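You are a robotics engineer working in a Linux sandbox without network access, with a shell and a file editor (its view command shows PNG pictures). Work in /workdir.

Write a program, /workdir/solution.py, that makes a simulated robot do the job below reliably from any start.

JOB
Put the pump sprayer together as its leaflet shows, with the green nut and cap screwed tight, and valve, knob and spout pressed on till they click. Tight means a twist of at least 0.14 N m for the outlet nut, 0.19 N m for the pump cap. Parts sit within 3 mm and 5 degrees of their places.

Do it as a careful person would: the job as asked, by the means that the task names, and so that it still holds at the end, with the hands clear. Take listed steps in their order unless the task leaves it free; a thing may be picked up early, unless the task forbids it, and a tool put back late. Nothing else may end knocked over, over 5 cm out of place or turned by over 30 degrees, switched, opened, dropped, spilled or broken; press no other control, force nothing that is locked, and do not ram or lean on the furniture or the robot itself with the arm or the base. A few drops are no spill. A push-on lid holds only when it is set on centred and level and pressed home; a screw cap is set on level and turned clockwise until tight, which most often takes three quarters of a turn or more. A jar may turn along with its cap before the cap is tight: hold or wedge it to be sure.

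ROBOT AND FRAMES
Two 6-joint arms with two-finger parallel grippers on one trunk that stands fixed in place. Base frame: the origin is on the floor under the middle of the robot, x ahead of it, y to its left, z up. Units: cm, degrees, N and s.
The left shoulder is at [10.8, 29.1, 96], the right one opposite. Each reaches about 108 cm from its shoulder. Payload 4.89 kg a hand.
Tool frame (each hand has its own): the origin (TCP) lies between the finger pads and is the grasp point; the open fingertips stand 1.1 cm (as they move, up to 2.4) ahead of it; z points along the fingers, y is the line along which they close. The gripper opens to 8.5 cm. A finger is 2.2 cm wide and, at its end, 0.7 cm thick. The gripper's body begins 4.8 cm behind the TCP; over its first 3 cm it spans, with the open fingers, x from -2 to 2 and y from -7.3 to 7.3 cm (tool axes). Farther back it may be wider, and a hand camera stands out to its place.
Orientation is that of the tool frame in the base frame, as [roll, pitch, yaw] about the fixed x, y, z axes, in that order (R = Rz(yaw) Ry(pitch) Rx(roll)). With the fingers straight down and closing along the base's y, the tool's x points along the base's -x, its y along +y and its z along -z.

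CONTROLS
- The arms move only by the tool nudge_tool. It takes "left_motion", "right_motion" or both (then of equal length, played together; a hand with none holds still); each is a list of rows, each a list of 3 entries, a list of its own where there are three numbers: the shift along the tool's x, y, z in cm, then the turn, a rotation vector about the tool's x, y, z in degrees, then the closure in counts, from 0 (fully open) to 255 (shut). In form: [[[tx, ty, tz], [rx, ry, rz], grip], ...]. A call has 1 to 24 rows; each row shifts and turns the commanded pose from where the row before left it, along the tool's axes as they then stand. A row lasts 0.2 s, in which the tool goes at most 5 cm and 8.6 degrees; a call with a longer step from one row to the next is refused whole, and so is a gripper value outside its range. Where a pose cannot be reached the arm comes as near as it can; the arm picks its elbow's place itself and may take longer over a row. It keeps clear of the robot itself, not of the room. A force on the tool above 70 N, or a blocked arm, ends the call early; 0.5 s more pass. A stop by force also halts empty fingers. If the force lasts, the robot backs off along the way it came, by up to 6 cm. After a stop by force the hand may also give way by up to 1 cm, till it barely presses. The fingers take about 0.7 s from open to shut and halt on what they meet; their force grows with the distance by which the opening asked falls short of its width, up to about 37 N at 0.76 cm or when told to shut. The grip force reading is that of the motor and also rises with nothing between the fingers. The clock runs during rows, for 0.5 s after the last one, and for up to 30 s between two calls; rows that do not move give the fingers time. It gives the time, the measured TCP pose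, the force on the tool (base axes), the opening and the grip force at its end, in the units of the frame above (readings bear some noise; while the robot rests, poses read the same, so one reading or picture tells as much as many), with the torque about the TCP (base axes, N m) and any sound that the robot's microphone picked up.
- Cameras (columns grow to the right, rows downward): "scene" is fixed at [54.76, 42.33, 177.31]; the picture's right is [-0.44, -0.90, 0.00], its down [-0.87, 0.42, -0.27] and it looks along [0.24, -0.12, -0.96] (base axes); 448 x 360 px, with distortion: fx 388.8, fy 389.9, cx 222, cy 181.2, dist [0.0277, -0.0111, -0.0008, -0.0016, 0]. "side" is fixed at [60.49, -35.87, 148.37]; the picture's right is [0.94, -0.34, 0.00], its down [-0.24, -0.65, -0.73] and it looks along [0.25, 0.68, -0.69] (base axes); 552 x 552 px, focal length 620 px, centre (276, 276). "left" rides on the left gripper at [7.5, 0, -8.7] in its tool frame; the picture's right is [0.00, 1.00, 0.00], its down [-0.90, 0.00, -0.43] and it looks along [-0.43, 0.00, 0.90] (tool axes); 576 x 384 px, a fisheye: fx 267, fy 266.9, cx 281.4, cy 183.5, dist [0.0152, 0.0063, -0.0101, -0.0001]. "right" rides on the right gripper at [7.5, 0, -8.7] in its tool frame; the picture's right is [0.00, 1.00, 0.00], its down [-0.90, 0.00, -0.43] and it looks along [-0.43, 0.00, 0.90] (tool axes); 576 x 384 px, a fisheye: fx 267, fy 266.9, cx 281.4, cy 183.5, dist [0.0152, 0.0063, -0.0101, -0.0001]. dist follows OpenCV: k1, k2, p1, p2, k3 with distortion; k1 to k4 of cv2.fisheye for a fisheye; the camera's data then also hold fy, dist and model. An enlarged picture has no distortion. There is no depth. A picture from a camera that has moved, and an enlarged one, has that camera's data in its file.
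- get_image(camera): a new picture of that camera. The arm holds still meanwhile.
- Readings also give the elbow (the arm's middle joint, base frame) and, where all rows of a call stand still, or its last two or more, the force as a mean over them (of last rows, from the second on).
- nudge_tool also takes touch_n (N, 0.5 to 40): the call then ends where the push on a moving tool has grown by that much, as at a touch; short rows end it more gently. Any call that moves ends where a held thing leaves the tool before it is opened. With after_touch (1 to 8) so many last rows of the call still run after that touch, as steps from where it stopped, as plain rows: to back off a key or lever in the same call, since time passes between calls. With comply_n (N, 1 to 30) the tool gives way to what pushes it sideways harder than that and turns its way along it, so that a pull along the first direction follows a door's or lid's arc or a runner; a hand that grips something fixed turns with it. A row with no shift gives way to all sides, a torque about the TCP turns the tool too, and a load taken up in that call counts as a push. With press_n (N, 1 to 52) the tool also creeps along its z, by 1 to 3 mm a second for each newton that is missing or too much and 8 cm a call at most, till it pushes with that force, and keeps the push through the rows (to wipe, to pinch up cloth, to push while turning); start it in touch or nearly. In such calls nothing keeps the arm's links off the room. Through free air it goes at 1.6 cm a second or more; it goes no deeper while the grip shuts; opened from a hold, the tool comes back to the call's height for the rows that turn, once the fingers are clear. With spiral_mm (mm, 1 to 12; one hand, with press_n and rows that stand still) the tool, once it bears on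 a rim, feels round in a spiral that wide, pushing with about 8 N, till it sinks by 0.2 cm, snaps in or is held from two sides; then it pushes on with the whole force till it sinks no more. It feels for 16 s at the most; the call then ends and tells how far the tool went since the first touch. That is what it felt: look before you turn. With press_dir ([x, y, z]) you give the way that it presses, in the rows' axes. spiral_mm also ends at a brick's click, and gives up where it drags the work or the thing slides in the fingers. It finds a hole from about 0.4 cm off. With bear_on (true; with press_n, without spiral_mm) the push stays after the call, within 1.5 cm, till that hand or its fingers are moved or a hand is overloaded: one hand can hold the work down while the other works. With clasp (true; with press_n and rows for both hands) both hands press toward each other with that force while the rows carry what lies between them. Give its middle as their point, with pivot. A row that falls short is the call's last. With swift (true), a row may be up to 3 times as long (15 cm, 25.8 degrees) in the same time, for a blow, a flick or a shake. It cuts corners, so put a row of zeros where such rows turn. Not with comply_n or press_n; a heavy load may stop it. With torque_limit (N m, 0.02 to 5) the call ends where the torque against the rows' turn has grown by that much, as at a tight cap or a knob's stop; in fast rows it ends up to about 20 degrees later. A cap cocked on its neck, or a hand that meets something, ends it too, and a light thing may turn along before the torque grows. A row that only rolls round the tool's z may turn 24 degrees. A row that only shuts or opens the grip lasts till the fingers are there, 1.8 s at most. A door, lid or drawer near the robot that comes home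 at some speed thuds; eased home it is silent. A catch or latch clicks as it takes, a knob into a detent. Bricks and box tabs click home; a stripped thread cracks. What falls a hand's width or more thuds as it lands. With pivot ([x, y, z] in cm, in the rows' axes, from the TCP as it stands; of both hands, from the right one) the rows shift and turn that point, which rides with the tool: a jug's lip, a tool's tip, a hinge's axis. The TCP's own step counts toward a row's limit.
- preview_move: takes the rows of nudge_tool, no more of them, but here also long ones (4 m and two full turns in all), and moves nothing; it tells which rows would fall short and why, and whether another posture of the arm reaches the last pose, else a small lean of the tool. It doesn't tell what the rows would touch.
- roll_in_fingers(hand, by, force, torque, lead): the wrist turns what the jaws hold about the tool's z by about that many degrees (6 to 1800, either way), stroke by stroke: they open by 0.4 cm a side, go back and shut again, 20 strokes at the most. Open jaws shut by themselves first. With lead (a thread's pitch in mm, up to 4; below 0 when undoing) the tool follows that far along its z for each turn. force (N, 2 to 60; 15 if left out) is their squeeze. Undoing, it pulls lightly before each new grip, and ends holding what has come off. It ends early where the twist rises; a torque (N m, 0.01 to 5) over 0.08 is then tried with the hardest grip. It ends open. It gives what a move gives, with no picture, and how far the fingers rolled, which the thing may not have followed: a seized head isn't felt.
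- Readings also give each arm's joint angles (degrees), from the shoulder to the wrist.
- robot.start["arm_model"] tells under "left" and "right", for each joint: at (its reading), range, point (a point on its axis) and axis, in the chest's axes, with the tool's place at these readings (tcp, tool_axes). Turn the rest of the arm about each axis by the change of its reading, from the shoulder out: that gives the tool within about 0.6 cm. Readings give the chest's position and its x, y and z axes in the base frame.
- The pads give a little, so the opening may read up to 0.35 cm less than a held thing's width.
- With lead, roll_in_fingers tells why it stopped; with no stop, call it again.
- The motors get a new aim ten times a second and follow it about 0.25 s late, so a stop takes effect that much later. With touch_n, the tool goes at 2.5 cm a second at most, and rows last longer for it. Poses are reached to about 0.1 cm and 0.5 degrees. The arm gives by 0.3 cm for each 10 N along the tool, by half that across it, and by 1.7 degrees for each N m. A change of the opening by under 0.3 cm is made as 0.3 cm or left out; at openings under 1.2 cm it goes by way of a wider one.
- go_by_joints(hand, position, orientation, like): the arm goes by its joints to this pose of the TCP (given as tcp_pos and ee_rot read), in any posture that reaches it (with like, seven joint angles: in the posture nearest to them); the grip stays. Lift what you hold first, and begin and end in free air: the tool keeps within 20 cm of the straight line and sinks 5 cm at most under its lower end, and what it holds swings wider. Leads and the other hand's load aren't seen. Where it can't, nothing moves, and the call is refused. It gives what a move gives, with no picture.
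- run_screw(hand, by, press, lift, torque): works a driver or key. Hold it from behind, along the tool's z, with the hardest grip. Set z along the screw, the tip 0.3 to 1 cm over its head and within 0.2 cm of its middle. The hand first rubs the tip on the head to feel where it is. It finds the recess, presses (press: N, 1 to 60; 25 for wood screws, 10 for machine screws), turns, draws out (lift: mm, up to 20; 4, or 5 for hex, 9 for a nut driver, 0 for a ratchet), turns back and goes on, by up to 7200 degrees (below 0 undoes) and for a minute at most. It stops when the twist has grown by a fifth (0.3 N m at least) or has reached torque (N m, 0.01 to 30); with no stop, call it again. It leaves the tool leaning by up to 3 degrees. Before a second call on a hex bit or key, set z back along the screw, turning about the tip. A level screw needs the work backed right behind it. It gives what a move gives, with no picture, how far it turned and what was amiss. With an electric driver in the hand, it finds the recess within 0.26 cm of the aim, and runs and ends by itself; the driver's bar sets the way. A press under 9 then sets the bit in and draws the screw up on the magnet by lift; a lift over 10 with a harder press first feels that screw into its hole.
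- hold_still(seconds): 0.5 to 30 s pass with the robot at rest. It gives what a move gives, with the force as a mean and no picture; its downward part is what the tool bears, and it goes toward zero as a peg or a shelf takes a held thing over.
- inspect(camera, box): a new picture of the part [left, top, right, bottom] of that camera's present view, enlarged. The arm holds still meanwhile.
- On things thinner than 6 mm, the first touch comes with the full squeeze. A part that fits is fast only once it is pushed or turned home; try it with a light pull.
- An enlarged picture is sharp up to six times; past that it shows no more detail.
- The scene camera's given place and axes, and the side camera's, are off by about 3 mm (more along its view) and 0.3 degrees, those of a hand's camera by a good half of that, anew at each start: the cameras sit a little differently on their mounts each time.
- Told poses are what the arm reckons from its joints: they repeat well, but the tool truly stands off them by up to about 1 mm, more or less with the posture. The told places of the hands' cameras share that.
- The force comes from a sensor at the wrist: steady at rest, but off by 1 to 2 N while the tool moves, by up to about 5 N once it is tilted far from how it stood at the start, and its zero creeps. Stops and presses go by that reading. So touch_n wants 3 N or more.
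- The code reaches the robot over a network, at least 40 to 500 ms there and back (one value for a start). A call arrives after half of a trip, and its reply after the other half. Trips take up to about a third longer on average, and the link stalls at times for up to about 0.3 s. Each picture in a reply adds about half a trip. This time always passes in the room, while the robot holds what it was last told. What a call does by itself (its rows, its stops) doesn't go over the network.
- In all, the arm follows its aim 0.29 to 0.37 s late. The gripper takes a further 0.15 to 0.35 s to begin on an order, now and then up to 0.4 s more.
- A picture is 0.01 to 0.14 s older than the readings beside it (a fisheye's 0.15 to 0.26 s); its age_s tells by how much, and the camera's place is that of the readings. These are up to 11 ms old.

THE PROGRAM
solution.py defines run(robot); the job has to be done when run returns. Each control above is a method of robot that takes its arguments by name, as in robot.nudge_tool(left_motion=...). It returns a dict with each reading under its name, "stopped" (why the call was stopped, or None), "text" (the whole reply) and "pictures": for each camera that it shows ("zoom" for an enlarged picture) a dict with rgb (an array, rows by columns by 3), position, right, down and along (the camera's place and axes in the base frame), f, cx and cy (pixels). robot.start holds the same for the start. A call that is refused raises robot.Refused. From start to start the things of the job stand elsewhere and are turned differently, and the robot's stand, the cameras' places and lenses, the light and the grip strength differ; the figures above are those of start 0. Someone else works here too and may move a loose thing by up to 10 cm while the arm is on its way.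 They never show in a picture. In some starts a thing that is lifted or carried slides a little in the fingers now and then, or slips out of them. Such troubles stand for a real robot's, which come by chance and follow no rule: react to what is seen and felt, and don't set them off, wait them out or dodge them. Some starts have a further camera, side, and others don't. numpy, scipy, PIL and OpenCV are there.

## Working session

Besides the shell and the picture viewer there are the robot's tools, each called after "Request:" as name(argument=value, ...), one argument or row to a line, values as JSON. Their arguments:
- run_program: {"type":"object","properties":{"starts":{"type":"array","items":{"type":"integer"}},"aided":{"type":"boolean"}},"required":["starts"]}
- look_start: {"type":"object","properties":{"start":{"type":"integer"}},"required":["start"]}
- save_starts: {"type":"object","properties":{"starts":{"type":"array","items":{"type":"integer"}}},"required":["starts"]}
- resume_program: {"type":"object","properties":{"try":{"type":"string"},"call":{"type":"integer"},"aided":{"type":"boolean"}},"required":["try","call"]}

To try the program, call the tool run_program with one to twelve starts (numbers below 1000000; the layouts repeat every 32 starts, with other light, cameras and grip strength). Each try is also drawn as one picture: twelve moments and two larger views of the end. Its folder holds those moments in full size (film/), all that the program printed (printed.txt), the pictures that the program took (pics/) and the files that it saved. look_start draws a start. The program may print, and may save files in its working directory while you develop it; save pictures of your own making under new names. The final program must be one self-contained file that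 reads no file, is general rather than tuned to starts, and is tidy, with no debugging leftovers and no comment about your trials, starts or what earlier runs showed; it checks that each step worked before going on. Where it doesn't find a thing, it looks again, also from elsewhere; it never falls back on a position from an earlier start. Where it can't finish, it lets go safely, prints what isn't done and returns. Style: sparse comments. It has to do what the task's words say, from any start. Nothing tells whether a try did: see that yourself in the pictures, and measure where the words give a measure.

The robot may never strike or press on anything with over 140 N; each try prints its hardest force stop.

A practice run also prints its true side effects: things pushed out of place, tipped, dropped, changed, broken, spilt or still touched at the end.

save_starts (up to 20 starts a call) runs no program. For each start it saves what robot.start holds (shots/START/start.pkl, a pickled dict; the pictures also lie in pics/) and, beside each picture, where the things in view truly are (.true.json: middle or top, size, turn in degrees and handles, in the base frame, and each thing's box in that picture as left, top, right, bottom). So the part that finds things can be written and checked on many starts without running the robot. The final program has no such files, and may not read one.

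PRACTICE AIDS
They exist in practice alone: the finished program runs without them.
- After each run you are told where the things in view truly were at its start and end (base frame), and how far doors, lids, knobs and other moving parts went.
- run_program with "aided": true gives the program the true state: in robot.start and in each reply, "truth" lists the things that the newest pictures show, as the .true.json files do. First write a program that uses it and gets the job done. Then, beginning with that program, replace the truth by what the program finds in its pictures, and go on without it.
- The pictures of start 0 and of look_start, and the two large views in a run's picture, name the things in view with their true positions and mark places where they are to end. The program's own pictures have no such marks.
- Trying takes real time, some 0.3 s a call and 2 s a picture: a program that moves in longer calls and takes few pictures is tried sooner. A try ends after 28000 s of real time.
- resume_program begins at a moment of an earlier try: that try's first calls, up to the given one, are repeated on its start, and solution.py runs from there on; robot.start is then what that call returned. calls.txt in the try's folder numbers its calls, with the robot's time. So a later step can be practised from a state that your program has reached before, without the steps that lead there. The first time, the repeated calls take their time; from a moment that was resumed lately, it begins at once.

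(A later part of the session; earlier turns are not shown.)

```bash
cd /workdir && cat src/07_hand.py
```

```text
# ---------------------------------------------------------------- handling

# The fingers aim at the point of the part's axis at that height and reach past it. The hand
# leans from the axis by one of the slants and is turned about it by one of the yaws. It may
# stand aside to pinch a wall, be rolled to take the part by its ends, and give way to the table.
AROUND = range(0, 360, 5)
Grip = namedtuple('Grip', 'width height reach slants yaws aside roll give',
                  defaults=[AROUND, 0, 0, 0.5])
Plan = namedtuple('Plan', 'cost tool width')
# Poses for a part in the frame of a thing, with the cost of going on from each.
Goals = namedtuple('Goals', 'base poses costs')
NO_PLAN = Plan(np.inf, None, 0)
STAND_OFF, LEEWAY = 6.0, 1.0
# costs for a grip that turns the part as it may, for hardly any room, and for none at all
CLUMSY, CRAMPED, HOPELESS = 9.0, 20.0, 100.0
FACES = {'tank': circle(6.3, 10.4), 'rest': circle(3.3, 0)}


@functools.lru_cache(None)
def spins(yaws):
    return np.array([turn(Z, yaw) for yaw in yaws])


def pinches(grip, slant, part):
    """The poses of the tool for a grip, as far as they point down and stay off the table."""
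    tip = fingertip(grip.width)
    tools = (part @ spins(grip.yaws) @ shift(0, 0, grip.height) @ turn(Y, 180 + slant)
             @ turn(Z, grip.roll) @ shift(0, grip.aside, grip.reach - tip))
    tools = tools[workable(tools)]
    side = grip.width / 2 + 1.2
    ends = apply_each(tools, np.array([(x, y, tip) for x in (-1.1, 1.1) for y in (-side, side)]))
    back = np.maximum(TABLE_Z + 0.15 - ends[..., 2].min(1), 0) / -tools[:, 2, 2]
    tools[:, :3, 3] -= tools[:, :3, 2] * back[:, None]
    return tools[back < grip.give]


def grasps(name, part, grips):
    """Sets of tool poses that hold a part alike, each with the grip's width and a cost."""
    if name != 'spout' and angle(part[:3, 2], Z) % 170 > 20:
        part = frame(part[:3, 3], part[:3, 2], Z)
    for rank, grip in enumerate(grips):
        for slant in sorted({*grip.slants, *np.negative(grip.slants)}, key=abs):
            for yaws in zip(grip.yaws) if name == 'spout' else [grip.yaws]:
                tools = pinches(grip._replace(yaws=yaws), slant, part)
                yield tools, grip.width, rank + end_on(name, slant)


def clamps(name, part):
    """As grasps, but however the part lies: at its middle, toward an end, or at the ring's top."""
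    shape = SHAPES[name]
    skin, yaws = apply(part, shape.skin(0.4)), range(0, 180, 10)
    points = apply(part, shape.middle + np.outer((0, -3, 3) if shape.extent > 5 else 0, Z))
    if name == 'ring':
        points = [max(apply(part, circle(2.48, 0.4)), key=lambda point: point[2])]
        skin, yaws = skin[norm(skin - points[0], axis=1) < 1], [round(heading(part[:3, 2])) + 90]
    for point, yaw in itertools.product(points, yaws):
        across, between = level(yaw + 90), skin[np.abs((skin - point) @ level(yaw)) < 1.5] - point
        low, high = np.percentile(between @ across, (0, 100))
        if high - low + LEEWAY < FULL_GAP:
            grip = Grip(high - low, 0, 0.6, range(-55, 56, 5), (yaw, yaw + 180), give=1.7)
            centre = shift(point + across * (low + high) / 2)
            tools = np.concatenate([pinches(grip, slant, centre) for slant in grip.slants])
            yield tools, grip.width, CLUMSY + grip.width / 4 + norm(point - points[0]) / 3


def workable(tools):
    return (tools[:, 2, 2] < -0.53) & (np.abs(tools[:, 2, 1]) < 0.3)


def awkward(tools):
    lean = angle(tools[:, :3, 2], -Z) / 45
    return (lean + lean ** 2) / 2 + 4 * np.abs(tools[:, 2, 1])


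def end_on(name, slant):
    """A cost for a grip in which the camera looks along the part, which hides its foot."""
    if SHAPES[name].extent > 5:
        return 4 * ramp(abs(slant - 36), 32, 16)
    return ramp(abs((slant - 28 + 90) % 180 - 90), 30, 10)


class Hand:
    """The working arm with its camera: it plans its ways, looks, picks up and sets down."""

    def __init__(self, robot, arm, scene):
        self.arm, self.scene, self.camera = arm, scene, HandCamera(robot, arm)
        self.held, self.hold, self.width = None, HOME, 0.0
        self.misses = []

    @property
    def foot(self):
        return (self.arm.pose @ self.hold)[:3, 3]

    def room(self, tools, gap, skip=()):
        """For each pose of the tool, the clearance of fingers, hand and arm beyond a margin."""
        fingers, palm = (apply_each(tools, points) for points in hand_points(round(gap, 1)))
        free = self.scene.clearance
        room = np.min([free(fingers, skip=(*skip, 'table')).min(1) - 0.1,
                       free(palm, skip=skip).min(1) - 0.5,
                       free(*self.arm.balls(tools), skip=skip).min(1) - 0.8], axis=0)
        return np.where(fingers[..., 2].min(1) > TABLE_Z + 0.06, room, -1.0)

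    def cheapest(self, tools, gap, name, extra=0.0, rise=2.0, back=STAND_OFF, bound=np.inf):
        """The best of these poses to work at, coming along the fingers or from above."""
        best = Plan(bound, None, gap)
        if not len(tools):
            return NO_PLAN
        stages = np.array([tools, tools @ shift(0, 0, -back), shift(0, 0, rise) @ tools])
        costs = self.arm.strain(stages).reshape(3, -1).mean(0) + self.effort(tools) + extra
        for batch in np.split(np.argsort(costs), range(12, len(tools), 40)):
            room = np.full(len(batch), 4.0)
            for stage in stages:
                able = (costs[batch] < best.cost) & (room > -0.3)
                if able.any():
                    room[able] = np.minimum(room[able], self.room(stage[batch[able]], gap, (name,)))
            total = costs[batch] + 2 * ramp(room, 2, 0) ** 2 + CRAMPED * (room < 0) * (1 - room)
            total[room <= -0.3] = np.inf
            if total.min() < best.cost:
                best = Plan(total.min(), tools[batch[total.argmin()]], gap)
        return NO_PLAN if best.tool is None else best

    def effort(self, tools):
        """A small cost for being far from the present pose."""
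        rolls = self.arm.posture(tools).roll - self.arm.posture(self.arm.aim).roll
        return (norm(tools[:, :3, 3] - self.arm.aim[:3, 3], axis=1) / 100 + np.abs(rolls) / 300
                + angle(tools[:, :3, 2], self.arm.aim[:3, 2]) / 200)

    def shortfall(self, path):
        """How much a way lacks clearance, less near its ends, or nears the edge with a part."""
        poses = np.array([self.arm.aim, *through([self.arm.aim, *path], 2.3)])
        if not np.isfinite(self.arm.strain(poses[1:])).all():
            return np.inf
        room = self.room(poses, self.arm.gap, (self.held,))
        tips, risk = poses[:, :3, 3], 0.0
        if self.held:
            load = apply_each(poses @ self.hold, SHAPES[self.held].skin(1.0))
            room = np.minimum(room, self.scene.clearance(load, skip=(self.held,)).min(1))
            inside = self.scene.inside(load.mean(1))
            risk = 0.5 * ramp(min(inside[0], inside[-1], 7) - inside.min(), 1, 15)
        asked = np.minimum(room[0] + 0.15 * norm(tips - tips[0], axis=1),
                           room[-1] + 0.15 * norm(tips - tips[-1], axis=1))
        return max((np.minimum(asked - 0.05, 1.6) - room).max(), 0) + risk

    def low_ways(self, goal):
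        """Ways that stay near the height of their start, and rise only close to the goal."""
        start = self.arm.aim
        poses = self.arm.glide(start, goal)
        left = norm((np.array(poses) - goal)[:, :2, 3], axis=1)
        low, high = start[2, 3], goal[2, 3]
        profiles = itertools.product((0, 3, 7), (9, 13, 18), (0, 2.5))
        for rise, within, over in sorted(profiles, key=sum):
            if low + rise < high - 3 and within < left[0]:
                heights = np.interp(left, (within - 4, within), (high + over, low + rise))
                raised = [shift(0, 0, z - pose[2, 3]) @ pose for pose, z in zip(poses, heights)]
                yield through([start, shift(0, 0, rise) @ start, *raised, goal])

    def ways(self, goal):
        """Ways to a pose, best first: low with a part in the hand, else over all things."""
        arm, start = self.arm, self.arm.aim
        ends = np.array([Z * fingertip(0)])
        if self.held:
            ends = np.vstack([ends, apply(self.hold, SHAPES[self.held].corners)])
            yield from self.low_ways(goal)
        if self.held or distance(start, goal) < 7:
            yield arm.glide(start, goal)
        below = max(-(ends @ pose[2, :3]).min() for pose in (start, goal))
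        low = max(start[2, 3], goal[2, 3])
        safe = max(low, self.scene.highest(skip=(self.held,)) + below + 2)
        over = sorted(itertools.product(safe + np.array([0, 4, 9, 15]), (0, 7, 16, 28)), key=sum)
        under = list(itertools.product(np.arange(low, safe, 4), (0, 7)))
        for top, back in under + over if self.held else over + under[::-1]:
            a, b = (arm.drawn_in(pose, top, back) for pose in (start, goal))
            yield straight(start, a) + arm.glide(a, b) + straight(b, goal)
        yield arm.glide(start, goal)

    def travel(self, goal):
        least, best = np.inf, None
        for path in self.ways(goal):
            lack = self.shortfall(path)
            if lack < least:
                least, best = lack, path
            if not lack:
                break
        if least > 1.0:
            raise NoWay('there is no clear way')
        self.check(self.arm.follow(best))

    def check(self, stopped=None):
        if stopped:
            self.arm.settle()
        name = self.held
        if name and (self.arm.gap < 0.3 or 'left the tool' in str(stopped)):
            self.held = None
            self.scene.lose(name, self.arm.pose[:3, 3])
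            raise Trouble(f'the {name} left the fingers')
        if name:
            self.scene.put(name, self.arm.pose @ self.hold)
        if name and abs(self.arm.gap - self.width) > 0.4:
            self.width = self.arm.gap
            raise Trouble(f'the {name} slid in the fingers')
        if stopped:
            raise Trouble(f'the arm was stopped: {stopped}')

    def viewpoint(self, target, aways, roll=None, sights=(), skip=None):
        """The best pose to see a point that far ahead of the fingers, unlike earlier sights."""
        leans = [turn(level(azimuth), lean) for lean in (0, 12, 25, 40, 55)
                 for azimuth in range(0, 360, 30 if lean else 360)]
        tools = [shift(target) @ lean @ turn(Y, 180) @ shift(0, 0, -away)
                 for lean in leans for away in aways]
        tools = np.array([self.arm.rolled(tool, r) for tool in tools
                          for r in (range(-120, 121, 40) if roll is None else [roll])])
        eyes, things = (tools @ CAMERA)[:, :3, 3], self.scene.shape(skip=('table', self.held, skip))
        hidden = [things.crossed(target + offset, eyes) for offset in (3 * Z, *circle(1.5, 0.5, 3))]
        extra = (angle(tools[:, :3, 2], -Z) / 25 + norm(eyes - target, axis=1) / 20
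                 + np.dot((2, 1, 1, 1), hidden)
                 + sum(5 * ramp(angle(eyes - target, sight), 55, 0) for sight in sights))
        best = self.cheapest(tools, self.arm.gap, self.held, extra, 0, 0)
        if best.cost > CRAMPED:
            raise NoWay('there is no place to look from')
        return best.tool

    def views_around(self, name, point, radius):
        """Views of a part at that point from three sides."""
        views = []
        for _ in range(3):
            sights = [view.eye - point for view in views]
            with suppress(NoWay):
                self.travel(self.viewpoint(point, (11, 18), None, sights, name))
            views.append(self.camera.view(point + np.vstack([circle(radius, 0), radius * Z / 2])))
        return views

    def view_of(self, *names):
        points = np.vstack([apply(self.scene.poses[name], FACES.get(name, SHAPES[name].corners))
                            for name in names])
        return self.camera.view(np.vstack([points + side for side in (X, -X, Y, -Y)]))

    def calibrate(self):
        """Looks at the tank from several sides, to learn how the camera sits on the hand."""
        scene, sightings = self.scene, []
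        self.arm.set_gap(FULL_GAP)
        for roll, away in ((0, 16), (-95, 9), (0, 8), (95, 9)):
            with suppress(NoWay):
                self.travel(self.viewpoint(apply(scene.poses['tank'], (0, 0, 11)), [away], roll))
            if not sightings:
                view = self.camera.view(scene.poses['tank'][:3, 3] + circle(30, 0))
                view.things = scene.shape(skip=('table',))
                self.camera.white = self.camera.white * scene.white(view)
            view = self.camera.view(apply(scene.poses['tank'], circle(7.3, 10.4)))
            scene.screen(view, 'tank')
            guesses = [scene.poses['tank'] @ turn(Z, yaw) for yaw in (-6, -3, 0, 3, 6)]
            fit = locate([view], SHAPES['tank'], guesses, 2.0, (1, 1, 0.5, 0.6, 0.6, 5))
            if fit.score < 0.5:
                raise Trouble('the tank is not where it was')
            sightings.append((view, fit.pose))
        tank, miss = self.camera.calibrate(sightings, scene.poses['tank'])
        if miss > 2.5:
            raise Trouble('the views of the tank disagree')
        scene.correct('tank', tank)

    def best_put(self, name, goals, hold, width, rise=2.0, bound=np.inf):
        """The best pose of the tool that brings a part, so held, to one of the goals."""
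        yaws = spins((0,) if name == 'spout' else AROUND)
        poses = self.scene.poses[goals.base] @ goals.poses[:, None] @ yaws
        tools = (poses @ inv(hold)).reshape(-1, 4, 4)
        able = workable(tools)
        extra = np.repeat(goals.costs, len(yaws))[able] + awkward(tools[able])
        return self.cheapest(tools[able], width + LEEWAY, name, extra, rise, bound=bound)

    def shunned(self, tools):
        """A cost for poses like those from which a part was missed before."""
        return sum(3 * (np.abs(tools - miss)[:, :3].max(1) < (0.35, 0.35, 0.35, 1.0)).all(1)
                   for miss in self.misses)

    def plan(self, name, part, choices, goals=None, rise=2.0):
        """The best of the choices to take a part, so that it can go on to one of the goals."""
        best = NO_PLAN
        for tools, width, cost in choices:
            extra = cost + awkward(tools) + self.shunned(tools)
            cost, tool, _ = self.cheapest(tools, width + LEEWAY, name, extra, rise, bound=best.cost)
            if goals and tool is not None:
                hold = inv(tool) @ part
                cost += self.best_put(name, goals, hold, width, bound=best.cost - cost).cost
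            if cost < best.cost:
                best = Plan(cost, tool, width)
        return best

    def take(self, name, plan, rise, is_exact):
        arm = self.arm
        self.misses.append(plan.tool)
        arm.set_gap(plan.width + LEEWAY)
        self.check(arm.slide(plan.tool @ shift(0, 0, -3.5)))
        if arm.slide(plan.tool, 0.5, touch_n=5):
            arm.settle()
            if distance(arm.pose, plan.tool) > (0.25 if is_exact else 0.9):
                raise Trouble(f'the fingers met something on their way to the {name}')
            arm.slide(arm.pose @ shift(0, 0, -0.1))
        arm.set_gap(0)
        if arm.gap < 0.35 or is_exact and not -0.45 < arm.gap - plan.width < 0.16:
            self.let_go(max(plan.width, arm.gap))
            raise Trouble(f'the {name} was missed')
        self.misses.pop()
        self.held, self.width = name, arm.gap
        self.scene.seats.pop(name, None)
        self.hold = inv(arm.pose) @ self.scene.poses[name]
        self.hold[1, 3] = (inv(plan.tool) @ self.scene.poses[name])[1, 3]
        self.check(arm.lift(rise))

    def let_go(self, width=None, back=STAND_OFF):
        arm = self.arm
        if self.held:
            self.scene.put(self.held, arm.pose @ self.hold)
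        self.held = None
        arm.set_gap((width or self.width) + LEEWAY)
        self.check(arm.slide(arm.aim @ shift(0, 0, -back), 2.0))

    def see_hold(self, view, yaws=(0,)):
        """Measures how the part sits in the fingers, if it can; small slips are likelier."""
        self.check()
        tool, shape, best = self.arm.pose, SHAPES[self.held], NO_FIT
        view.things = Shape()
        pads = (0, 0, fingertip(self.width) - 0.7)
        wobble = 3 if self.held in ('ring', 'spout') else 0.7
        slack = (0.3, 0.1, 0.15, wobble, 8, wobble)
        stages = ((0, -1.5, 1.5, -3, 3), 0.22, 0), (range(-30, 31, 3), 1.8, 0.15)
        for slips, spread, doubt in stages:
            guesses = [tool @ turn(Y, slip, pads) @ self.hold @ turn(Z, yaw)
                       for slip in slips for yaw in yaws]
            fit = locate([view], shape, guesses, spread, slack, tool[:3, :3], keep_height=False)
            if fit.score - doubt > best.score:
                best = fit
            if best.score > 0.7:
                break
        is_seen = best.score > (0.45 if self.held == 'spout' else 0.35)
        if is_seen:
            self.hold = inv(tool) @ best.pose
        self.scene.put(self.held, tool @ self.hold)
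        return is_seen

    def centre_over(self, point):
        """Shifts the hand till the foot of the held part is at that point."""
        arm = self.arm
        for _ in range(3):
            miss = point - self.foot
            if norm(miss[:2]) < 0.07 and abs(miss[2]) < 0.2:
                break
            self.check(arm.slide(shift(miss) @ arm.aim, 1.5))
            arm.settle()

    def lower(self, depth):
        """Goes straight down by that much, or till it touches; gives the foot's height."""
        self.arm.lift(-depth, 0.45, touch_n=4)
        self.check()
        return self.foot[2]

    def load(self):
        self.arm.settle()
        return -self.arm.read('force')[2]

    def has_caught(self, load):
        """Lifts the held part a little; if what is under it comes along, it sets both down."""
        self.check(self.arm.lift(0.3))
        if self.load() < load + 1.4:
            return False
        self.lower(1.6)
        return True
```

```bash
cd /workdir && cat src/08_job.py
```

```text
# ---------------------------------------------------------------- fetching

STEEP, SIDEWAYS, ANY = range(0, 51, 5), range(45, 136, 15), [*range(0, 60, 5), *range(60, 136, 15)]
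MOUNTING_GRIPS = {
    'tube': [Grip(1.7, 11.3, 0.6, STEEP), Grip(1.7, 10.7, 0.1, (35, 40, 45, 50))],
    'nut': [Grip(2.46, 3.2, 0.7, (0,))],
    'valve': [Grip(2.5, 1.2, 0.7, (0,))],
    'ring': [Grip(0.9, 0.6, 0.27, (0,), aside=2.33)],
    'barrel': [Grip(4.08, 9.5, 0.7, STEEP)],
    'plunger': [Grip(1.2, 12.3, 0.8, STEEP), Grip(1.2, 11.3, -0.2, (35, 40, 45, 50))],
    'cap': [Grip(5.18, 2.6, 0.6, (0,))],
    'knob': [Grip(4.18, 2.15, 0.9, (0,))],
    'spout': [Grip(2.08, 2.6, 0.9, (0,), (0, 180)),
              Grip(2.08, 2.6, 0.9, (0,), (15, 165, 195, 345))],
}
TURNING_GRIPS = {
    'tube': [Grip(1.7, 11.3, 0.6, ANY), Grip(1.7, 10.7, 0.1, (35, 45, 60, 75)),
             Grip(1.0, 11.3, -0.42, (90,), roll=90)],
    'nut': [Grip(2.9, 1.5, 1.0, ANY, give=0.8), Grip(3.96, 1.98, 0.9, (90,), roll=90)],
    'valve': [Grip(2.5, 1.2, 0.9, ANY, give=0.8), Grip(3.2, 1.6, 0.8, (90,), roll=90)],
    'ring': [Grip(0.9, 0.6, 0.4, (0, 10, 20), aside=2.33),
             Grip(0.8, 1.7, 1.1, (30, 45, 55), aside=2.4)],
    'barrel': [Grip(3.04, 6.0, 1.0, (55, *SIDEWAYS)), Grip(4.08, 9.5, 0.7, STEEP),
               Grip(0.9, 9.45, -1.52, (90,), roll=90)],
    'plunger': [Grip(1.2, 7.0, 0.6, SIDEWAYS, give=0.9), Grip(1.2, 12.3, 0.8, ANY),
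                Grip(1.85, 0.92, -0.62, (90,), roll=90)],
    'cap': [Grip(5.18, 1.7, 0.9, ANY), Grip(3.1, 1.55, -0.5, (90,), roll=90)],
    'knob': [Grip(4.18, 2.15, 0.9, ANY), Grip(3.0, 1.5, 0.5, (90,), roll=90),
             Grip(2.76, 0.5, 0.5, (135,))],
    'spout': [Grip(2.08, 0.67, -0.54, (45,), (90, 270)), Grip(2.08, 1.05, 0.6, (75, 90), (90, 270)),
              Grip(2.08, 2.2, 0, (125, 135, 145), (90, 270))],
}
# to turn the spout while it stands in its rest
REST_GRIPS = [Grip(2.08, 2.9, 0.3, (0, 25, 45), (0, 180))]
# to slide the tank, at the top of its handle
HANDLE, HANDLE_GRIP = shift(8.4, 0, 0), Grip(2.3, 8.1, 0.9, range(-40, 41, 10), (0, 180))
THINGS = ('tank', 'block', 'rest', 'cap', 'knob', 'ring', 'nut', 'valve', 'barrel', 'spout')
# in place of goals: a part is only moved into the open
ANYWHERE = ()
Choice = namedtuple('Choice', 'plan places is_exact')
PATIENCE = 4000


class Bench:
    """Finds the things on the table, and fetches the parts."""

    def __init__(self, robot):
        self.robot, self.scene = robot, Scene()
        self.arms = [Arm(robot, side) for side in ('left', 'right')]
        self.overhead = Overhead(robot, self.arms)
        self.hand, self.wanted, self.cleared, self.is_retry = None, None, [], False

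    def survey(self):
        scene = self.scene
        for swing in (0, 25, -15):
            for arm in self.arms:
                arm.follow(arm.glide(arm.aim, arm.tuck(swing)))
            picture = self.overhead.picture()
            if not scene.poses:
                if not scene.find_table(self.overhead.view(picture)):
                    continue
                self.overhead.white = scene.white(self.overhead.view(picture))
            view = self.overhead.view(picture)
            for name in THINGS:
                if name not in scene.poses:
                    fit = scene.search(view, name, any_way=name == 'spout' or swing != 0)
                    if fit.score > SURE:
                        scene.discover(name, fit.pose)
            if all(name in scene.poses for name in THINGS):
                break
        if 'tank' not in scene.poses:
            raise Trouble('the tank is not to be seen')
        arm = min(self.arms, key=lambda arm: norm(arm.base - scene.middle('tank')))
        self.hand = Hand(self.robot, arm, scene)

    def prepare(self):
        self.survey()
        for attempt in range(4):
            try:
                self.hand.calibrate()
                break
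            except Trouble:
                if attempt == 3:
                    raise
                self.find('tank')
        self.find_lost(THINGS)

    def find_lost(self, names):
        for name in names:
            if name not in self.scene.poses:
                self.find(name)

    def look_around(self, last):
        """Views from here, over a thing's last place, from above, and of each part of the table."""
        hand = self.hand
        spots = sorted(self.scene.table_points(19, 14), key=lambda spot: norm(spot - last))
        yield hand.camera.view(last + circle(14, 0))
        for spot in (last, None, *spots):
            with suppress(NoWay):
                if spot is None:
                    hand.travel(hand.arm.tuck())
                    yield self.overhead.view()
                else:
                    hand.travel(hand.viewpoint(spot, [20]))
                    yield hand.camera.view(spot + circle(16, 0))

    def find(self, name):
        """Looks for a thing that isn't where it was, from one place after another."""
        scene, last = self.scene, self.scene.whereabouts(name)
        if name in PARTS and name not in scene.seats:
            scene.lose(name, last)
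            holder, seat = HOLDERS.get(name, (None, None))
            if holder in scene.poses and norm(((scene.poses[holder] @ seat)[:3, 3] - last)[:2]) < 5:
                scene.seat(name, holder, seat)
        base, leads, best = scene.base(name), [], NO_FIT
        for view in self.look_around(last):
            if base:
                fit = scene.search(view, base)
                if fit.score > SURE:
                    scene.put(base, fit.pose)
                    if self.sight(name, view):
                        return
            fit = scene.search(view, name, any_way=True)
            best = best_of([best, fit])
            if name in PARTS and fit.score > 0.3:
                lead, fit = apply(fit.pose, SHAPES[name].middle), NO_FIT
                if all(norm(lead - old) > 2 for old in leads):
                    leads.append(lead)
                    views = self.hand.views_around(name, lead, SHAPES[name].extent + 3)
                    fit = scene.examine(views, name, lead)
            if fit.score > (FAIR if name in PARTS else SURE):
                return scene.discover(name, fit.pose)
        if best.score < SURE:
            raise Lost(f'the {name} is not to be found')
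        scene.discover(name, best.pose)

    def sight(self, name, view=None, least=SURE):
        """Measures a thing's pose from where the hand is; tells whether it was there."""
        scene = self.scene
        view = view or self.hand.view_of(name)
        is_seated = name in scene.seats and self.sight(scene.base(name), view)
        scene.screen(view, name)
        pose, best = scene.poses[name], NO_FIT
        stands, middle = abs(pose[2, 2]) > 0.99, scene.middle(name)
        is_round = stands and name not in ('tank', 'block', 'spout')
        loose = (0.05, 0.5, 0.5) if name in PARTS else (0.01, 0.01, 0.01)
        stages = ((0, -5, 5), 0.15 if is_seated else 1.2, 0), (AROUND, 3.5, 0.05)
        for yaws, spread, doubt in stages:
            guesses = [turn(Z, yaw, pose[:3, 3] if stands else middle) @ pose
                       for yaw in ((0,) if is_round else yaws)]
            fit = locate([view], scene.whole(name), guesses, spread,
                         (spread, spread, *loose, 0.01 if is_round else 7))
            if fit.score and name == 'tank' and not near(fit.pose, pose, 99, 60):
                fit = Fit(fit.pose, fit.score - 0.1)
            if fit.score - doubt > best.score:
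                best = fit
            if best.score > CLEAR and near(best.pose, pose, 1.0, 6):
                break
        if best.score <= least:
            return False
        if is_seated:
            base, seat = scene.seats[name]
            scene.seat(name, base, seat @ turn(Z, rotation_between(pose, best.pose)[2]))
        scene.put(name, right_way_round([view], name, best).pose)
        return True

    def study(self, name):
        """Takes a close look at a part and at the loose parts right beside it."""
        scene, missing = self.scene, []
        middle = scene.middle(name)
        group = [part for part in scene.loose() if norm(scene.middle(part) - middle) < 7]
        sizes = [norm(scene.middle(part) - middle) + SHAPES[part].extent for part in group]
        views = self.hand.views_around(name, middle, max(sizes) + 2) if group else []
        for part in sorted(group, key=lambda part: -scene.middle(part)[2]):
            fit = scene.examine(views, part, scene.middle(part))
            if fit.score > FAIR:
                scene.put(part, fit.pose)
            else:
                missing.append(part)
        for part in missing:
            self.find(part)

    def free_spots(self, name):
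        """Open spots of the table within easy reach; a long part may have to be turned to fit."""
        scene = self.scene
        spots = scene.table_points(3, 9)
        free = scene.shape(skip=('table', name)).gap(spots + Z) - min(SHAPES[name].extent, 3)
        reach = norm((spots - self.hand.arm.base)[:, :2], axis=1)
        cost = (np.abs(reach - 66) / 15 + 4 * ramp(reach, 86, 96) + 4 * ramp(free, 9, 0) ** 2
                + norm(spots - scene.middle(name), axis=1) / 40)
        if self.wanted != name and self.wanted in scene.poses:
            cost += 8 * ramp(scene.gap(self.wanted, spots), 18, 8)
        chosen = []
        for i in np.argsort(cost):
            if free[i] > 2 and all(norm(spots[i] - spot) > 5 for spot in chosen):
                chosen.append(spots[i])
        return [spot * [1, 1, 0] + 0.45 * Z for spot in chosen[:6]]

    def crowding(self, name, pose):
        """A cost for setting a part down, so turned and at that spot, close to other things."""
        pose = shift(0, 0, TABLE_Z - SHAPES[name].lowest(pose)) @ pose
        return 2 * CRAMPED * ramp(self.scene.spacing(name, pose), 3, 0) ** 3

    def places(self, name, lying, goals=None):
        """Where a part can stand, or lie, so that it is easy to take it on from there."""
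        hand, scene = self.hand, self.scene
        if name == 'spout' and not lying:
            return self.places_in_rest(goals)
        poses, grip = [resting(name, HOME)], MOUNTING_GRIPS[name][0]._replace(slants=(0,))
        if lying:
            poses = [resting(name, pose) for pose in on_side(name, [90], 30)]
            grip = MOUNTING_GRIPS[name][1] if name in HOLES else TURNING_GRIPS[name][0]
            grip = grip._replace(slants=(45,))
        spots = self.free_spots(name)
        poses = np.reshape([shift(spot) @ pose for spot in spots for pose in poses], (-1, 4, 4))
        costs = np.array([hand.plan(name, pose, grasps(name, pose, [grip])).cost
                          + self.crowding(name, pose) for pose in poses])
        able = costs < CRAMPED
        return Goals('table', inv(scene.poses['table']) @ poses[able], costs[able])

    def places_in_rest(self, goals):
        """The spout's turns in its rest; it may swing a little as it is let go."""
        costs, seats = [], shift(0, 0, 1.0) @ spins(AROUND[::2])
        for pose in self.scene.poses['rest'] @ seats:
            plans = (self.hand.plan('spout', pose, grasps('spout', pose, grips), aim)
                     for grips, aim in ((MOUNTING_GRIPS['spout'], goals), (REST_GRIPS, None)))
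            costs.append(min(next(plans).cost, next(plans).cost + 6, CRAMPED))
        costs = np.mean([np.roll(costs, k) for k in (-2, -1, 0, 1, 2)], axis=0)
        return Goals('rest', shift(0, 0, 0.85) @ seats, (costs - costs.min()) / 1.5)

    def choose(self, name, goals):
        """The best way to take a part: on to its goals, or else to places where it is regripped."""
        scene, base = self.scene, self.scene.base(name)
        part, rise = scene.poses[name], self.rise(name)

        def option(choices, places, is_exact=True):
            return Choice(self.hand.plan(name, part, choices, places, rise), places, is_exact)

        def total(choice):
            detour = 3 * (choice.places is not goals) + CLUMSY * (choice.places is ANYWHERE)
            return choice.plan.cost + detour

        options = [option(grasps(name, part, MOUNTING_GRIPS[name] if goals else ()), goals)]
        grips, stops = REST_GRIPS if base == 'rest' else TURNING_GRIPS[name], []
        for lying in [False] * (name not in HOLES) + [True] * (name in LYING):
            if options[-1].plan.cost > CRAMPED:
                stops.append(self.places(name, lying, goals))
                options.append(option(grasps(name, part, grips), stops[-1]))
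        if options[-1].plan.cost > CRAMPED and not base:
            options += [option(clamps(name, part), places, False) for places in (*stops, ANYWHERE)]
        plan, places, is_exact = min(options, key=total)
        plan = plan._replace(cost=plan.cost + CRAMPED * scene.is_covered(name))
        return Choice(plan, places, is_exact)

    def make_room(self, name, goals, cost):
        """Moves a later part or the tank, if that beats taking a part at that cost."""
        scene, best, least = self.scene, None, cost
        skin = apply(scene.poses[name], SHAPES[name].skin(1.0))
        gaps = {part: scene.gap(part, skin).min() for part in PARTS[PARTS.index(name) + 1:]
                if goals and part in scene.poses and part not in self.cleared}
        for part in sorted(gaps, key=gaps.get)[:3]:
            pose = scene.poses.pop(part)
            total = min(self.choose(name, goals).plan.cost, HOPELESS + gaps[part])
            scene.poses[part] = pose
            if total < least and gaps[part] < (16 if total < HOPELESS else 8):
                total += self.choose(part, None).plan.cost
                if total < least:
                    best, least = part, total
        if least > CRAMPED and self.slide_tank(name, goals, least):
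            return True
        if best:
            self.set_down(self.pick_up(best))
            self.cleared.append(best)
        return bool(best)

    def slide_tank(self, name, goals, cost):
        """Slides the tank away from a part, if that beats taking the part at that cost."""
        hand, arm, scene, best = self.hand, self.hand.arm, self.scene, None
        tank, gap = scene.poses['tank'], HANDLE_GRIP.width + LEEWAY
        skin = apply(tank, SHAPES['tank'].skin(1.5))
        others = ('table', 'tank', *scene.riders('tank'))
        tools = np.concatenate([pinches(HANDLE_GRIP, slant, tank @ HANDLE)
                                for slant in HANDLE_GRIP.slants])
        tools = tools[hand.room(tools, gap) > 0]
        away = heading(tank[:3, 3] - scene.middle(name))
        for length, bearing in itertools.product((4.5, 9), range(-80, 81, 20)):
            move = length * level(away + bearing)
            room = scene.clearance(skin + np.linspace(0, move, 8)[:, None], skip=others).min(1)
            if room[1:].min() > min(room[0], 0.5) and scene.inside(skin + move).min() > 1:
                scene.put('tank', shift(move) @ tank)
                extra = awkward(tools) + arm.strain(tools)
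                end = hand.cheapest(shift(move) @ tools, gap, None, extra)
                total = end.cost + length
                if total < cost:
                    total += self.choose(name, goals).plan.cost
                scene.put('tank', tank)
                if total < cost:
                    cost, best = total, (shift(-move) @ end.tool, move)
        if not best:
            return False
        tool, move = best
        arm.set_gap(gap)
        hand.travel(tool @ shift(0, 0, -STAND_OFF))
        self.sight('tank')
        tool = scene.poses['tank'] @ inv(tank) @ tool
        hand.check(arm.slide(tool, 0.5, touch_n=5))
        arm.set_gap(0)
        arm.slide(shift(move) @ arm.aim, 1.0, touch_n=15)
        scene.put('tank', shift((arm.pose - tool)[:3, 3] * [1, 1, 0]) @ scene.poses['tank'])
        hand.let_go(HANDLE_GRIP.width)
        return True

    def rise(self, name):
        """How far a part has to be lifted to come free."""
        stands = angle(self.scene.poses[name][:3, 2], Z) < 20
        return 7.5 if stands and name in HOLES else 2.5

    def pick_up(self, name, goals=None):
        """Takes a part; gives its goals, or the places where it has to be set down first."""
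        hand, scene, is_studied = self.hand, self.scene, False
        is_doubtful = name not in scene.poses or self.is_retry
        self.find_lost(PARTS)
        for _ in range(9):
            if hand.arm.reading['t'] > PATIENCE:
                raise Lost('the job takes too long')
            if is_doubtful and not is_studied:
                self.study(name)
            is_studied = is_doubtful
            plan, places, is_exact = self.choose(name, goals)
            if plan.cost > CLUMSY and not is_studied:
                is_doubtful = True
                continue
            if plan.cost > CLUMSY and self.make_room(name, goals, plan.cost):
                is_studied = is_doubtful = False
                continue
            if plan.tool is None:
                raise Trouble(f'there is no room to take the {name}')
            hand.arm.set_gap(plan.width + LEEWAY)
            hand.travel(plan.tool @ shift(0, 0, -STAND_OFF))
            before = scene.poses[name]
            if name in scene.seats and not self.sight(name):
                self.find(name)
                continue
            if name not in scene.seats and not is_studied and not self.sight(name, least=CLEAR):
                is_doubtful = True
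                continue
            tool = scene.poses[name] @ inv(before) @ plan.tool
            cost = hand.cheapest(tool[None], plan.width + LEEWAY, name, rise=self.rise(name)).cost
            if near(tool, plan.tool, 1.5, 10) and cost < plan.cost + 3:
                hand.take(name, plan._replace(tool=tool), self.rise(name), is_exact)
                return places
        raise Trouble(f'the {name} cannot be made out')

    def hover(self, goals, height):
        """Holds the part over the best of the goals, and gives that goal's place."""
        hand, scene, name, base = self.hand, self.scene, self.hand.held, goals.base
        is_known = base not in FACES
        for _ in range(5):
            tool = hand.best_put(name, goals, hand.hold, hand.width, height).tool
            if tool is None:
                raise Trouble(f'there is no room to put the {name} there')
            goal = inv(scene.poses[base]) @ tool @ hand.hold
            hand.travel(shift(0, 0, height) @ tool)
            view = hand.view_of(name, base) if base in FACES else hand.view_of(name)
            if not hand.see_hold(view) and base in FACES:
                raise Trouble(f'the {name} cannot be made out in the fingers')
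            if not is_known and not self.sight(base, view):
                hand.check(hand.arm.slide(hand.arm.aim @ shift(0, 0, -STAND_OFF)))
                if not self.sight(base):
                    self.find(base)
                    hand.travel(hand.viewpoint(scene.middle(base) + 5 * Z, (14, 20)))
                    is_known = self.sight(base)
                    continue
            goal = scene.poses[base] @ goal
            if near(goal @ inv(hand.hold), tool, 2.5, 5):
                hand.check(hand.arm.slide(shift(0, 0, height) @ goal @ inv(hand.hold)))
                return goal[:3, 3]
        raise Trouble(f'the {name} cannot be lined up')

    def insert(self, goals, mouth):
        """Lowers the held part past a mouth that far over its goal; on a rim, it tries around."""
        hand, scene, base = self.hand, self.scene, goals.base
        bottom = (scene.poses[base] @ goals.poses[0])[2, 3]
        top = scene.highest([base, *scene.riders(base)]) - bottom
        for attempt in range(8):
            goal = self.hover(goals, (mouth if attempt else top) + 1.5)
            aside = (0.13 + 0.02 * attempt) * level(137 * attempt) * (attempt > 1)
            hand.centre_over(goal + aside + (mouth + 0.4) * Z)
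            load = hand.load()
            for _ in range(2):
                left = hand.lower(hand.foot[2] - goal[2] + 0.5) - goal[2]
                if left < min(0.6 * mouth, 0.4):
                    return
                if left > mouth - 0.4 and not hand.arm.clicked:
                    break
                if hand.has_caught(load):
                    return
                hand.centre_over(goal + (left + 0.3) * Z)
            hand.check(hand.arm.lift(goal[2] + mouth + 1.5 - hand.foot[2]))
        raise Trouble(f'the {hand.held} does not go in')

    def set_down(self, places):
        hand, scene, name = self.hand, self.scene, self.hand.held
        if places is ANYWHERE:
            self.lay_aside()
        elif places.base == 'rest':
            self.insert(places, 0.55)
            hand.let_go()
            yaw = heading((inv(scene.poses['rest']) @ scene.poses[name])[:3, 0])
            scene.seat(name, 'rest', standing(0, 0, yaw, 1.0))
        else:
            self.hover(places._replace(poses=shift(0, 0, 0.45) @ places.poses), 1.4)
            hand.lower(3.6)
            hand.let_go()
            scene.put(name, settled(name, scene.poses[name]))

    def fetch(self, name, goals):
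        for _ in range(6):
            places = self.pick_up(name, goals)
            if places is goals:
                return
            self.set_down(places)
        raise Trouble(f'the {name} cannot be taken the right way')

    def free_hand(self):
        """Sets down whatever is held, as well as that can be done, and lifts the hand."""
        hand, arm, name = self.hand, self.hand.arm, self.hand.held
        for lying in (False, True, None) if name else ():
            with suppress(Trouble):
                if lying is None:
                    self.lay_aside()
                elif name in LYING if lying else name not in HOLES:
                    self.set_down(self.places(name, lying))
            if not hand.held:
                return
        arm.ease()
        arm.set_gap(max(arm.gap, hand.width) + LEEWAY)
        hand.held = None
        arm.slide(arm.aim @ shift(0, 0, -STAND_OFF), 2.0)

    def lay_aside(self):
        """Lowers the held part, however it is held, till it meets a free spot of the table."""
        hand, name = self.hand, self.hand.held
        size = 2 * SHAPES[name].extent
        opening = min(size, FULL_GAP - LEEWAY)
        turned = spins(AROUND[::6]) @ pose_of((0, 0, TABLE_Z + size / 2 + 2), hand.arm.aim[:3, :3])
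        tools = np.concatenate([shift(spot) @ turned for spot in self.free_spots(name)])
        extra = np.array([self.crowding(name, tool @ hand.hold) for tool in tools])
        extra += 5 * ramp(norm((tools - hand.arm.aim)[:, :2, 3], axis=1), 9, 4)
        tool = hand.cheapest(tools, opening + LEEWAY, name, extra).tool
        hand.travel(shift(0, 0, size / 2) @ (tools[0] if tool is None else tool))
        hand.lower(size + 2)
        hand.let_go(opening)
        self.scene.lose(name, hand.arm.pose[:3, 3])
```

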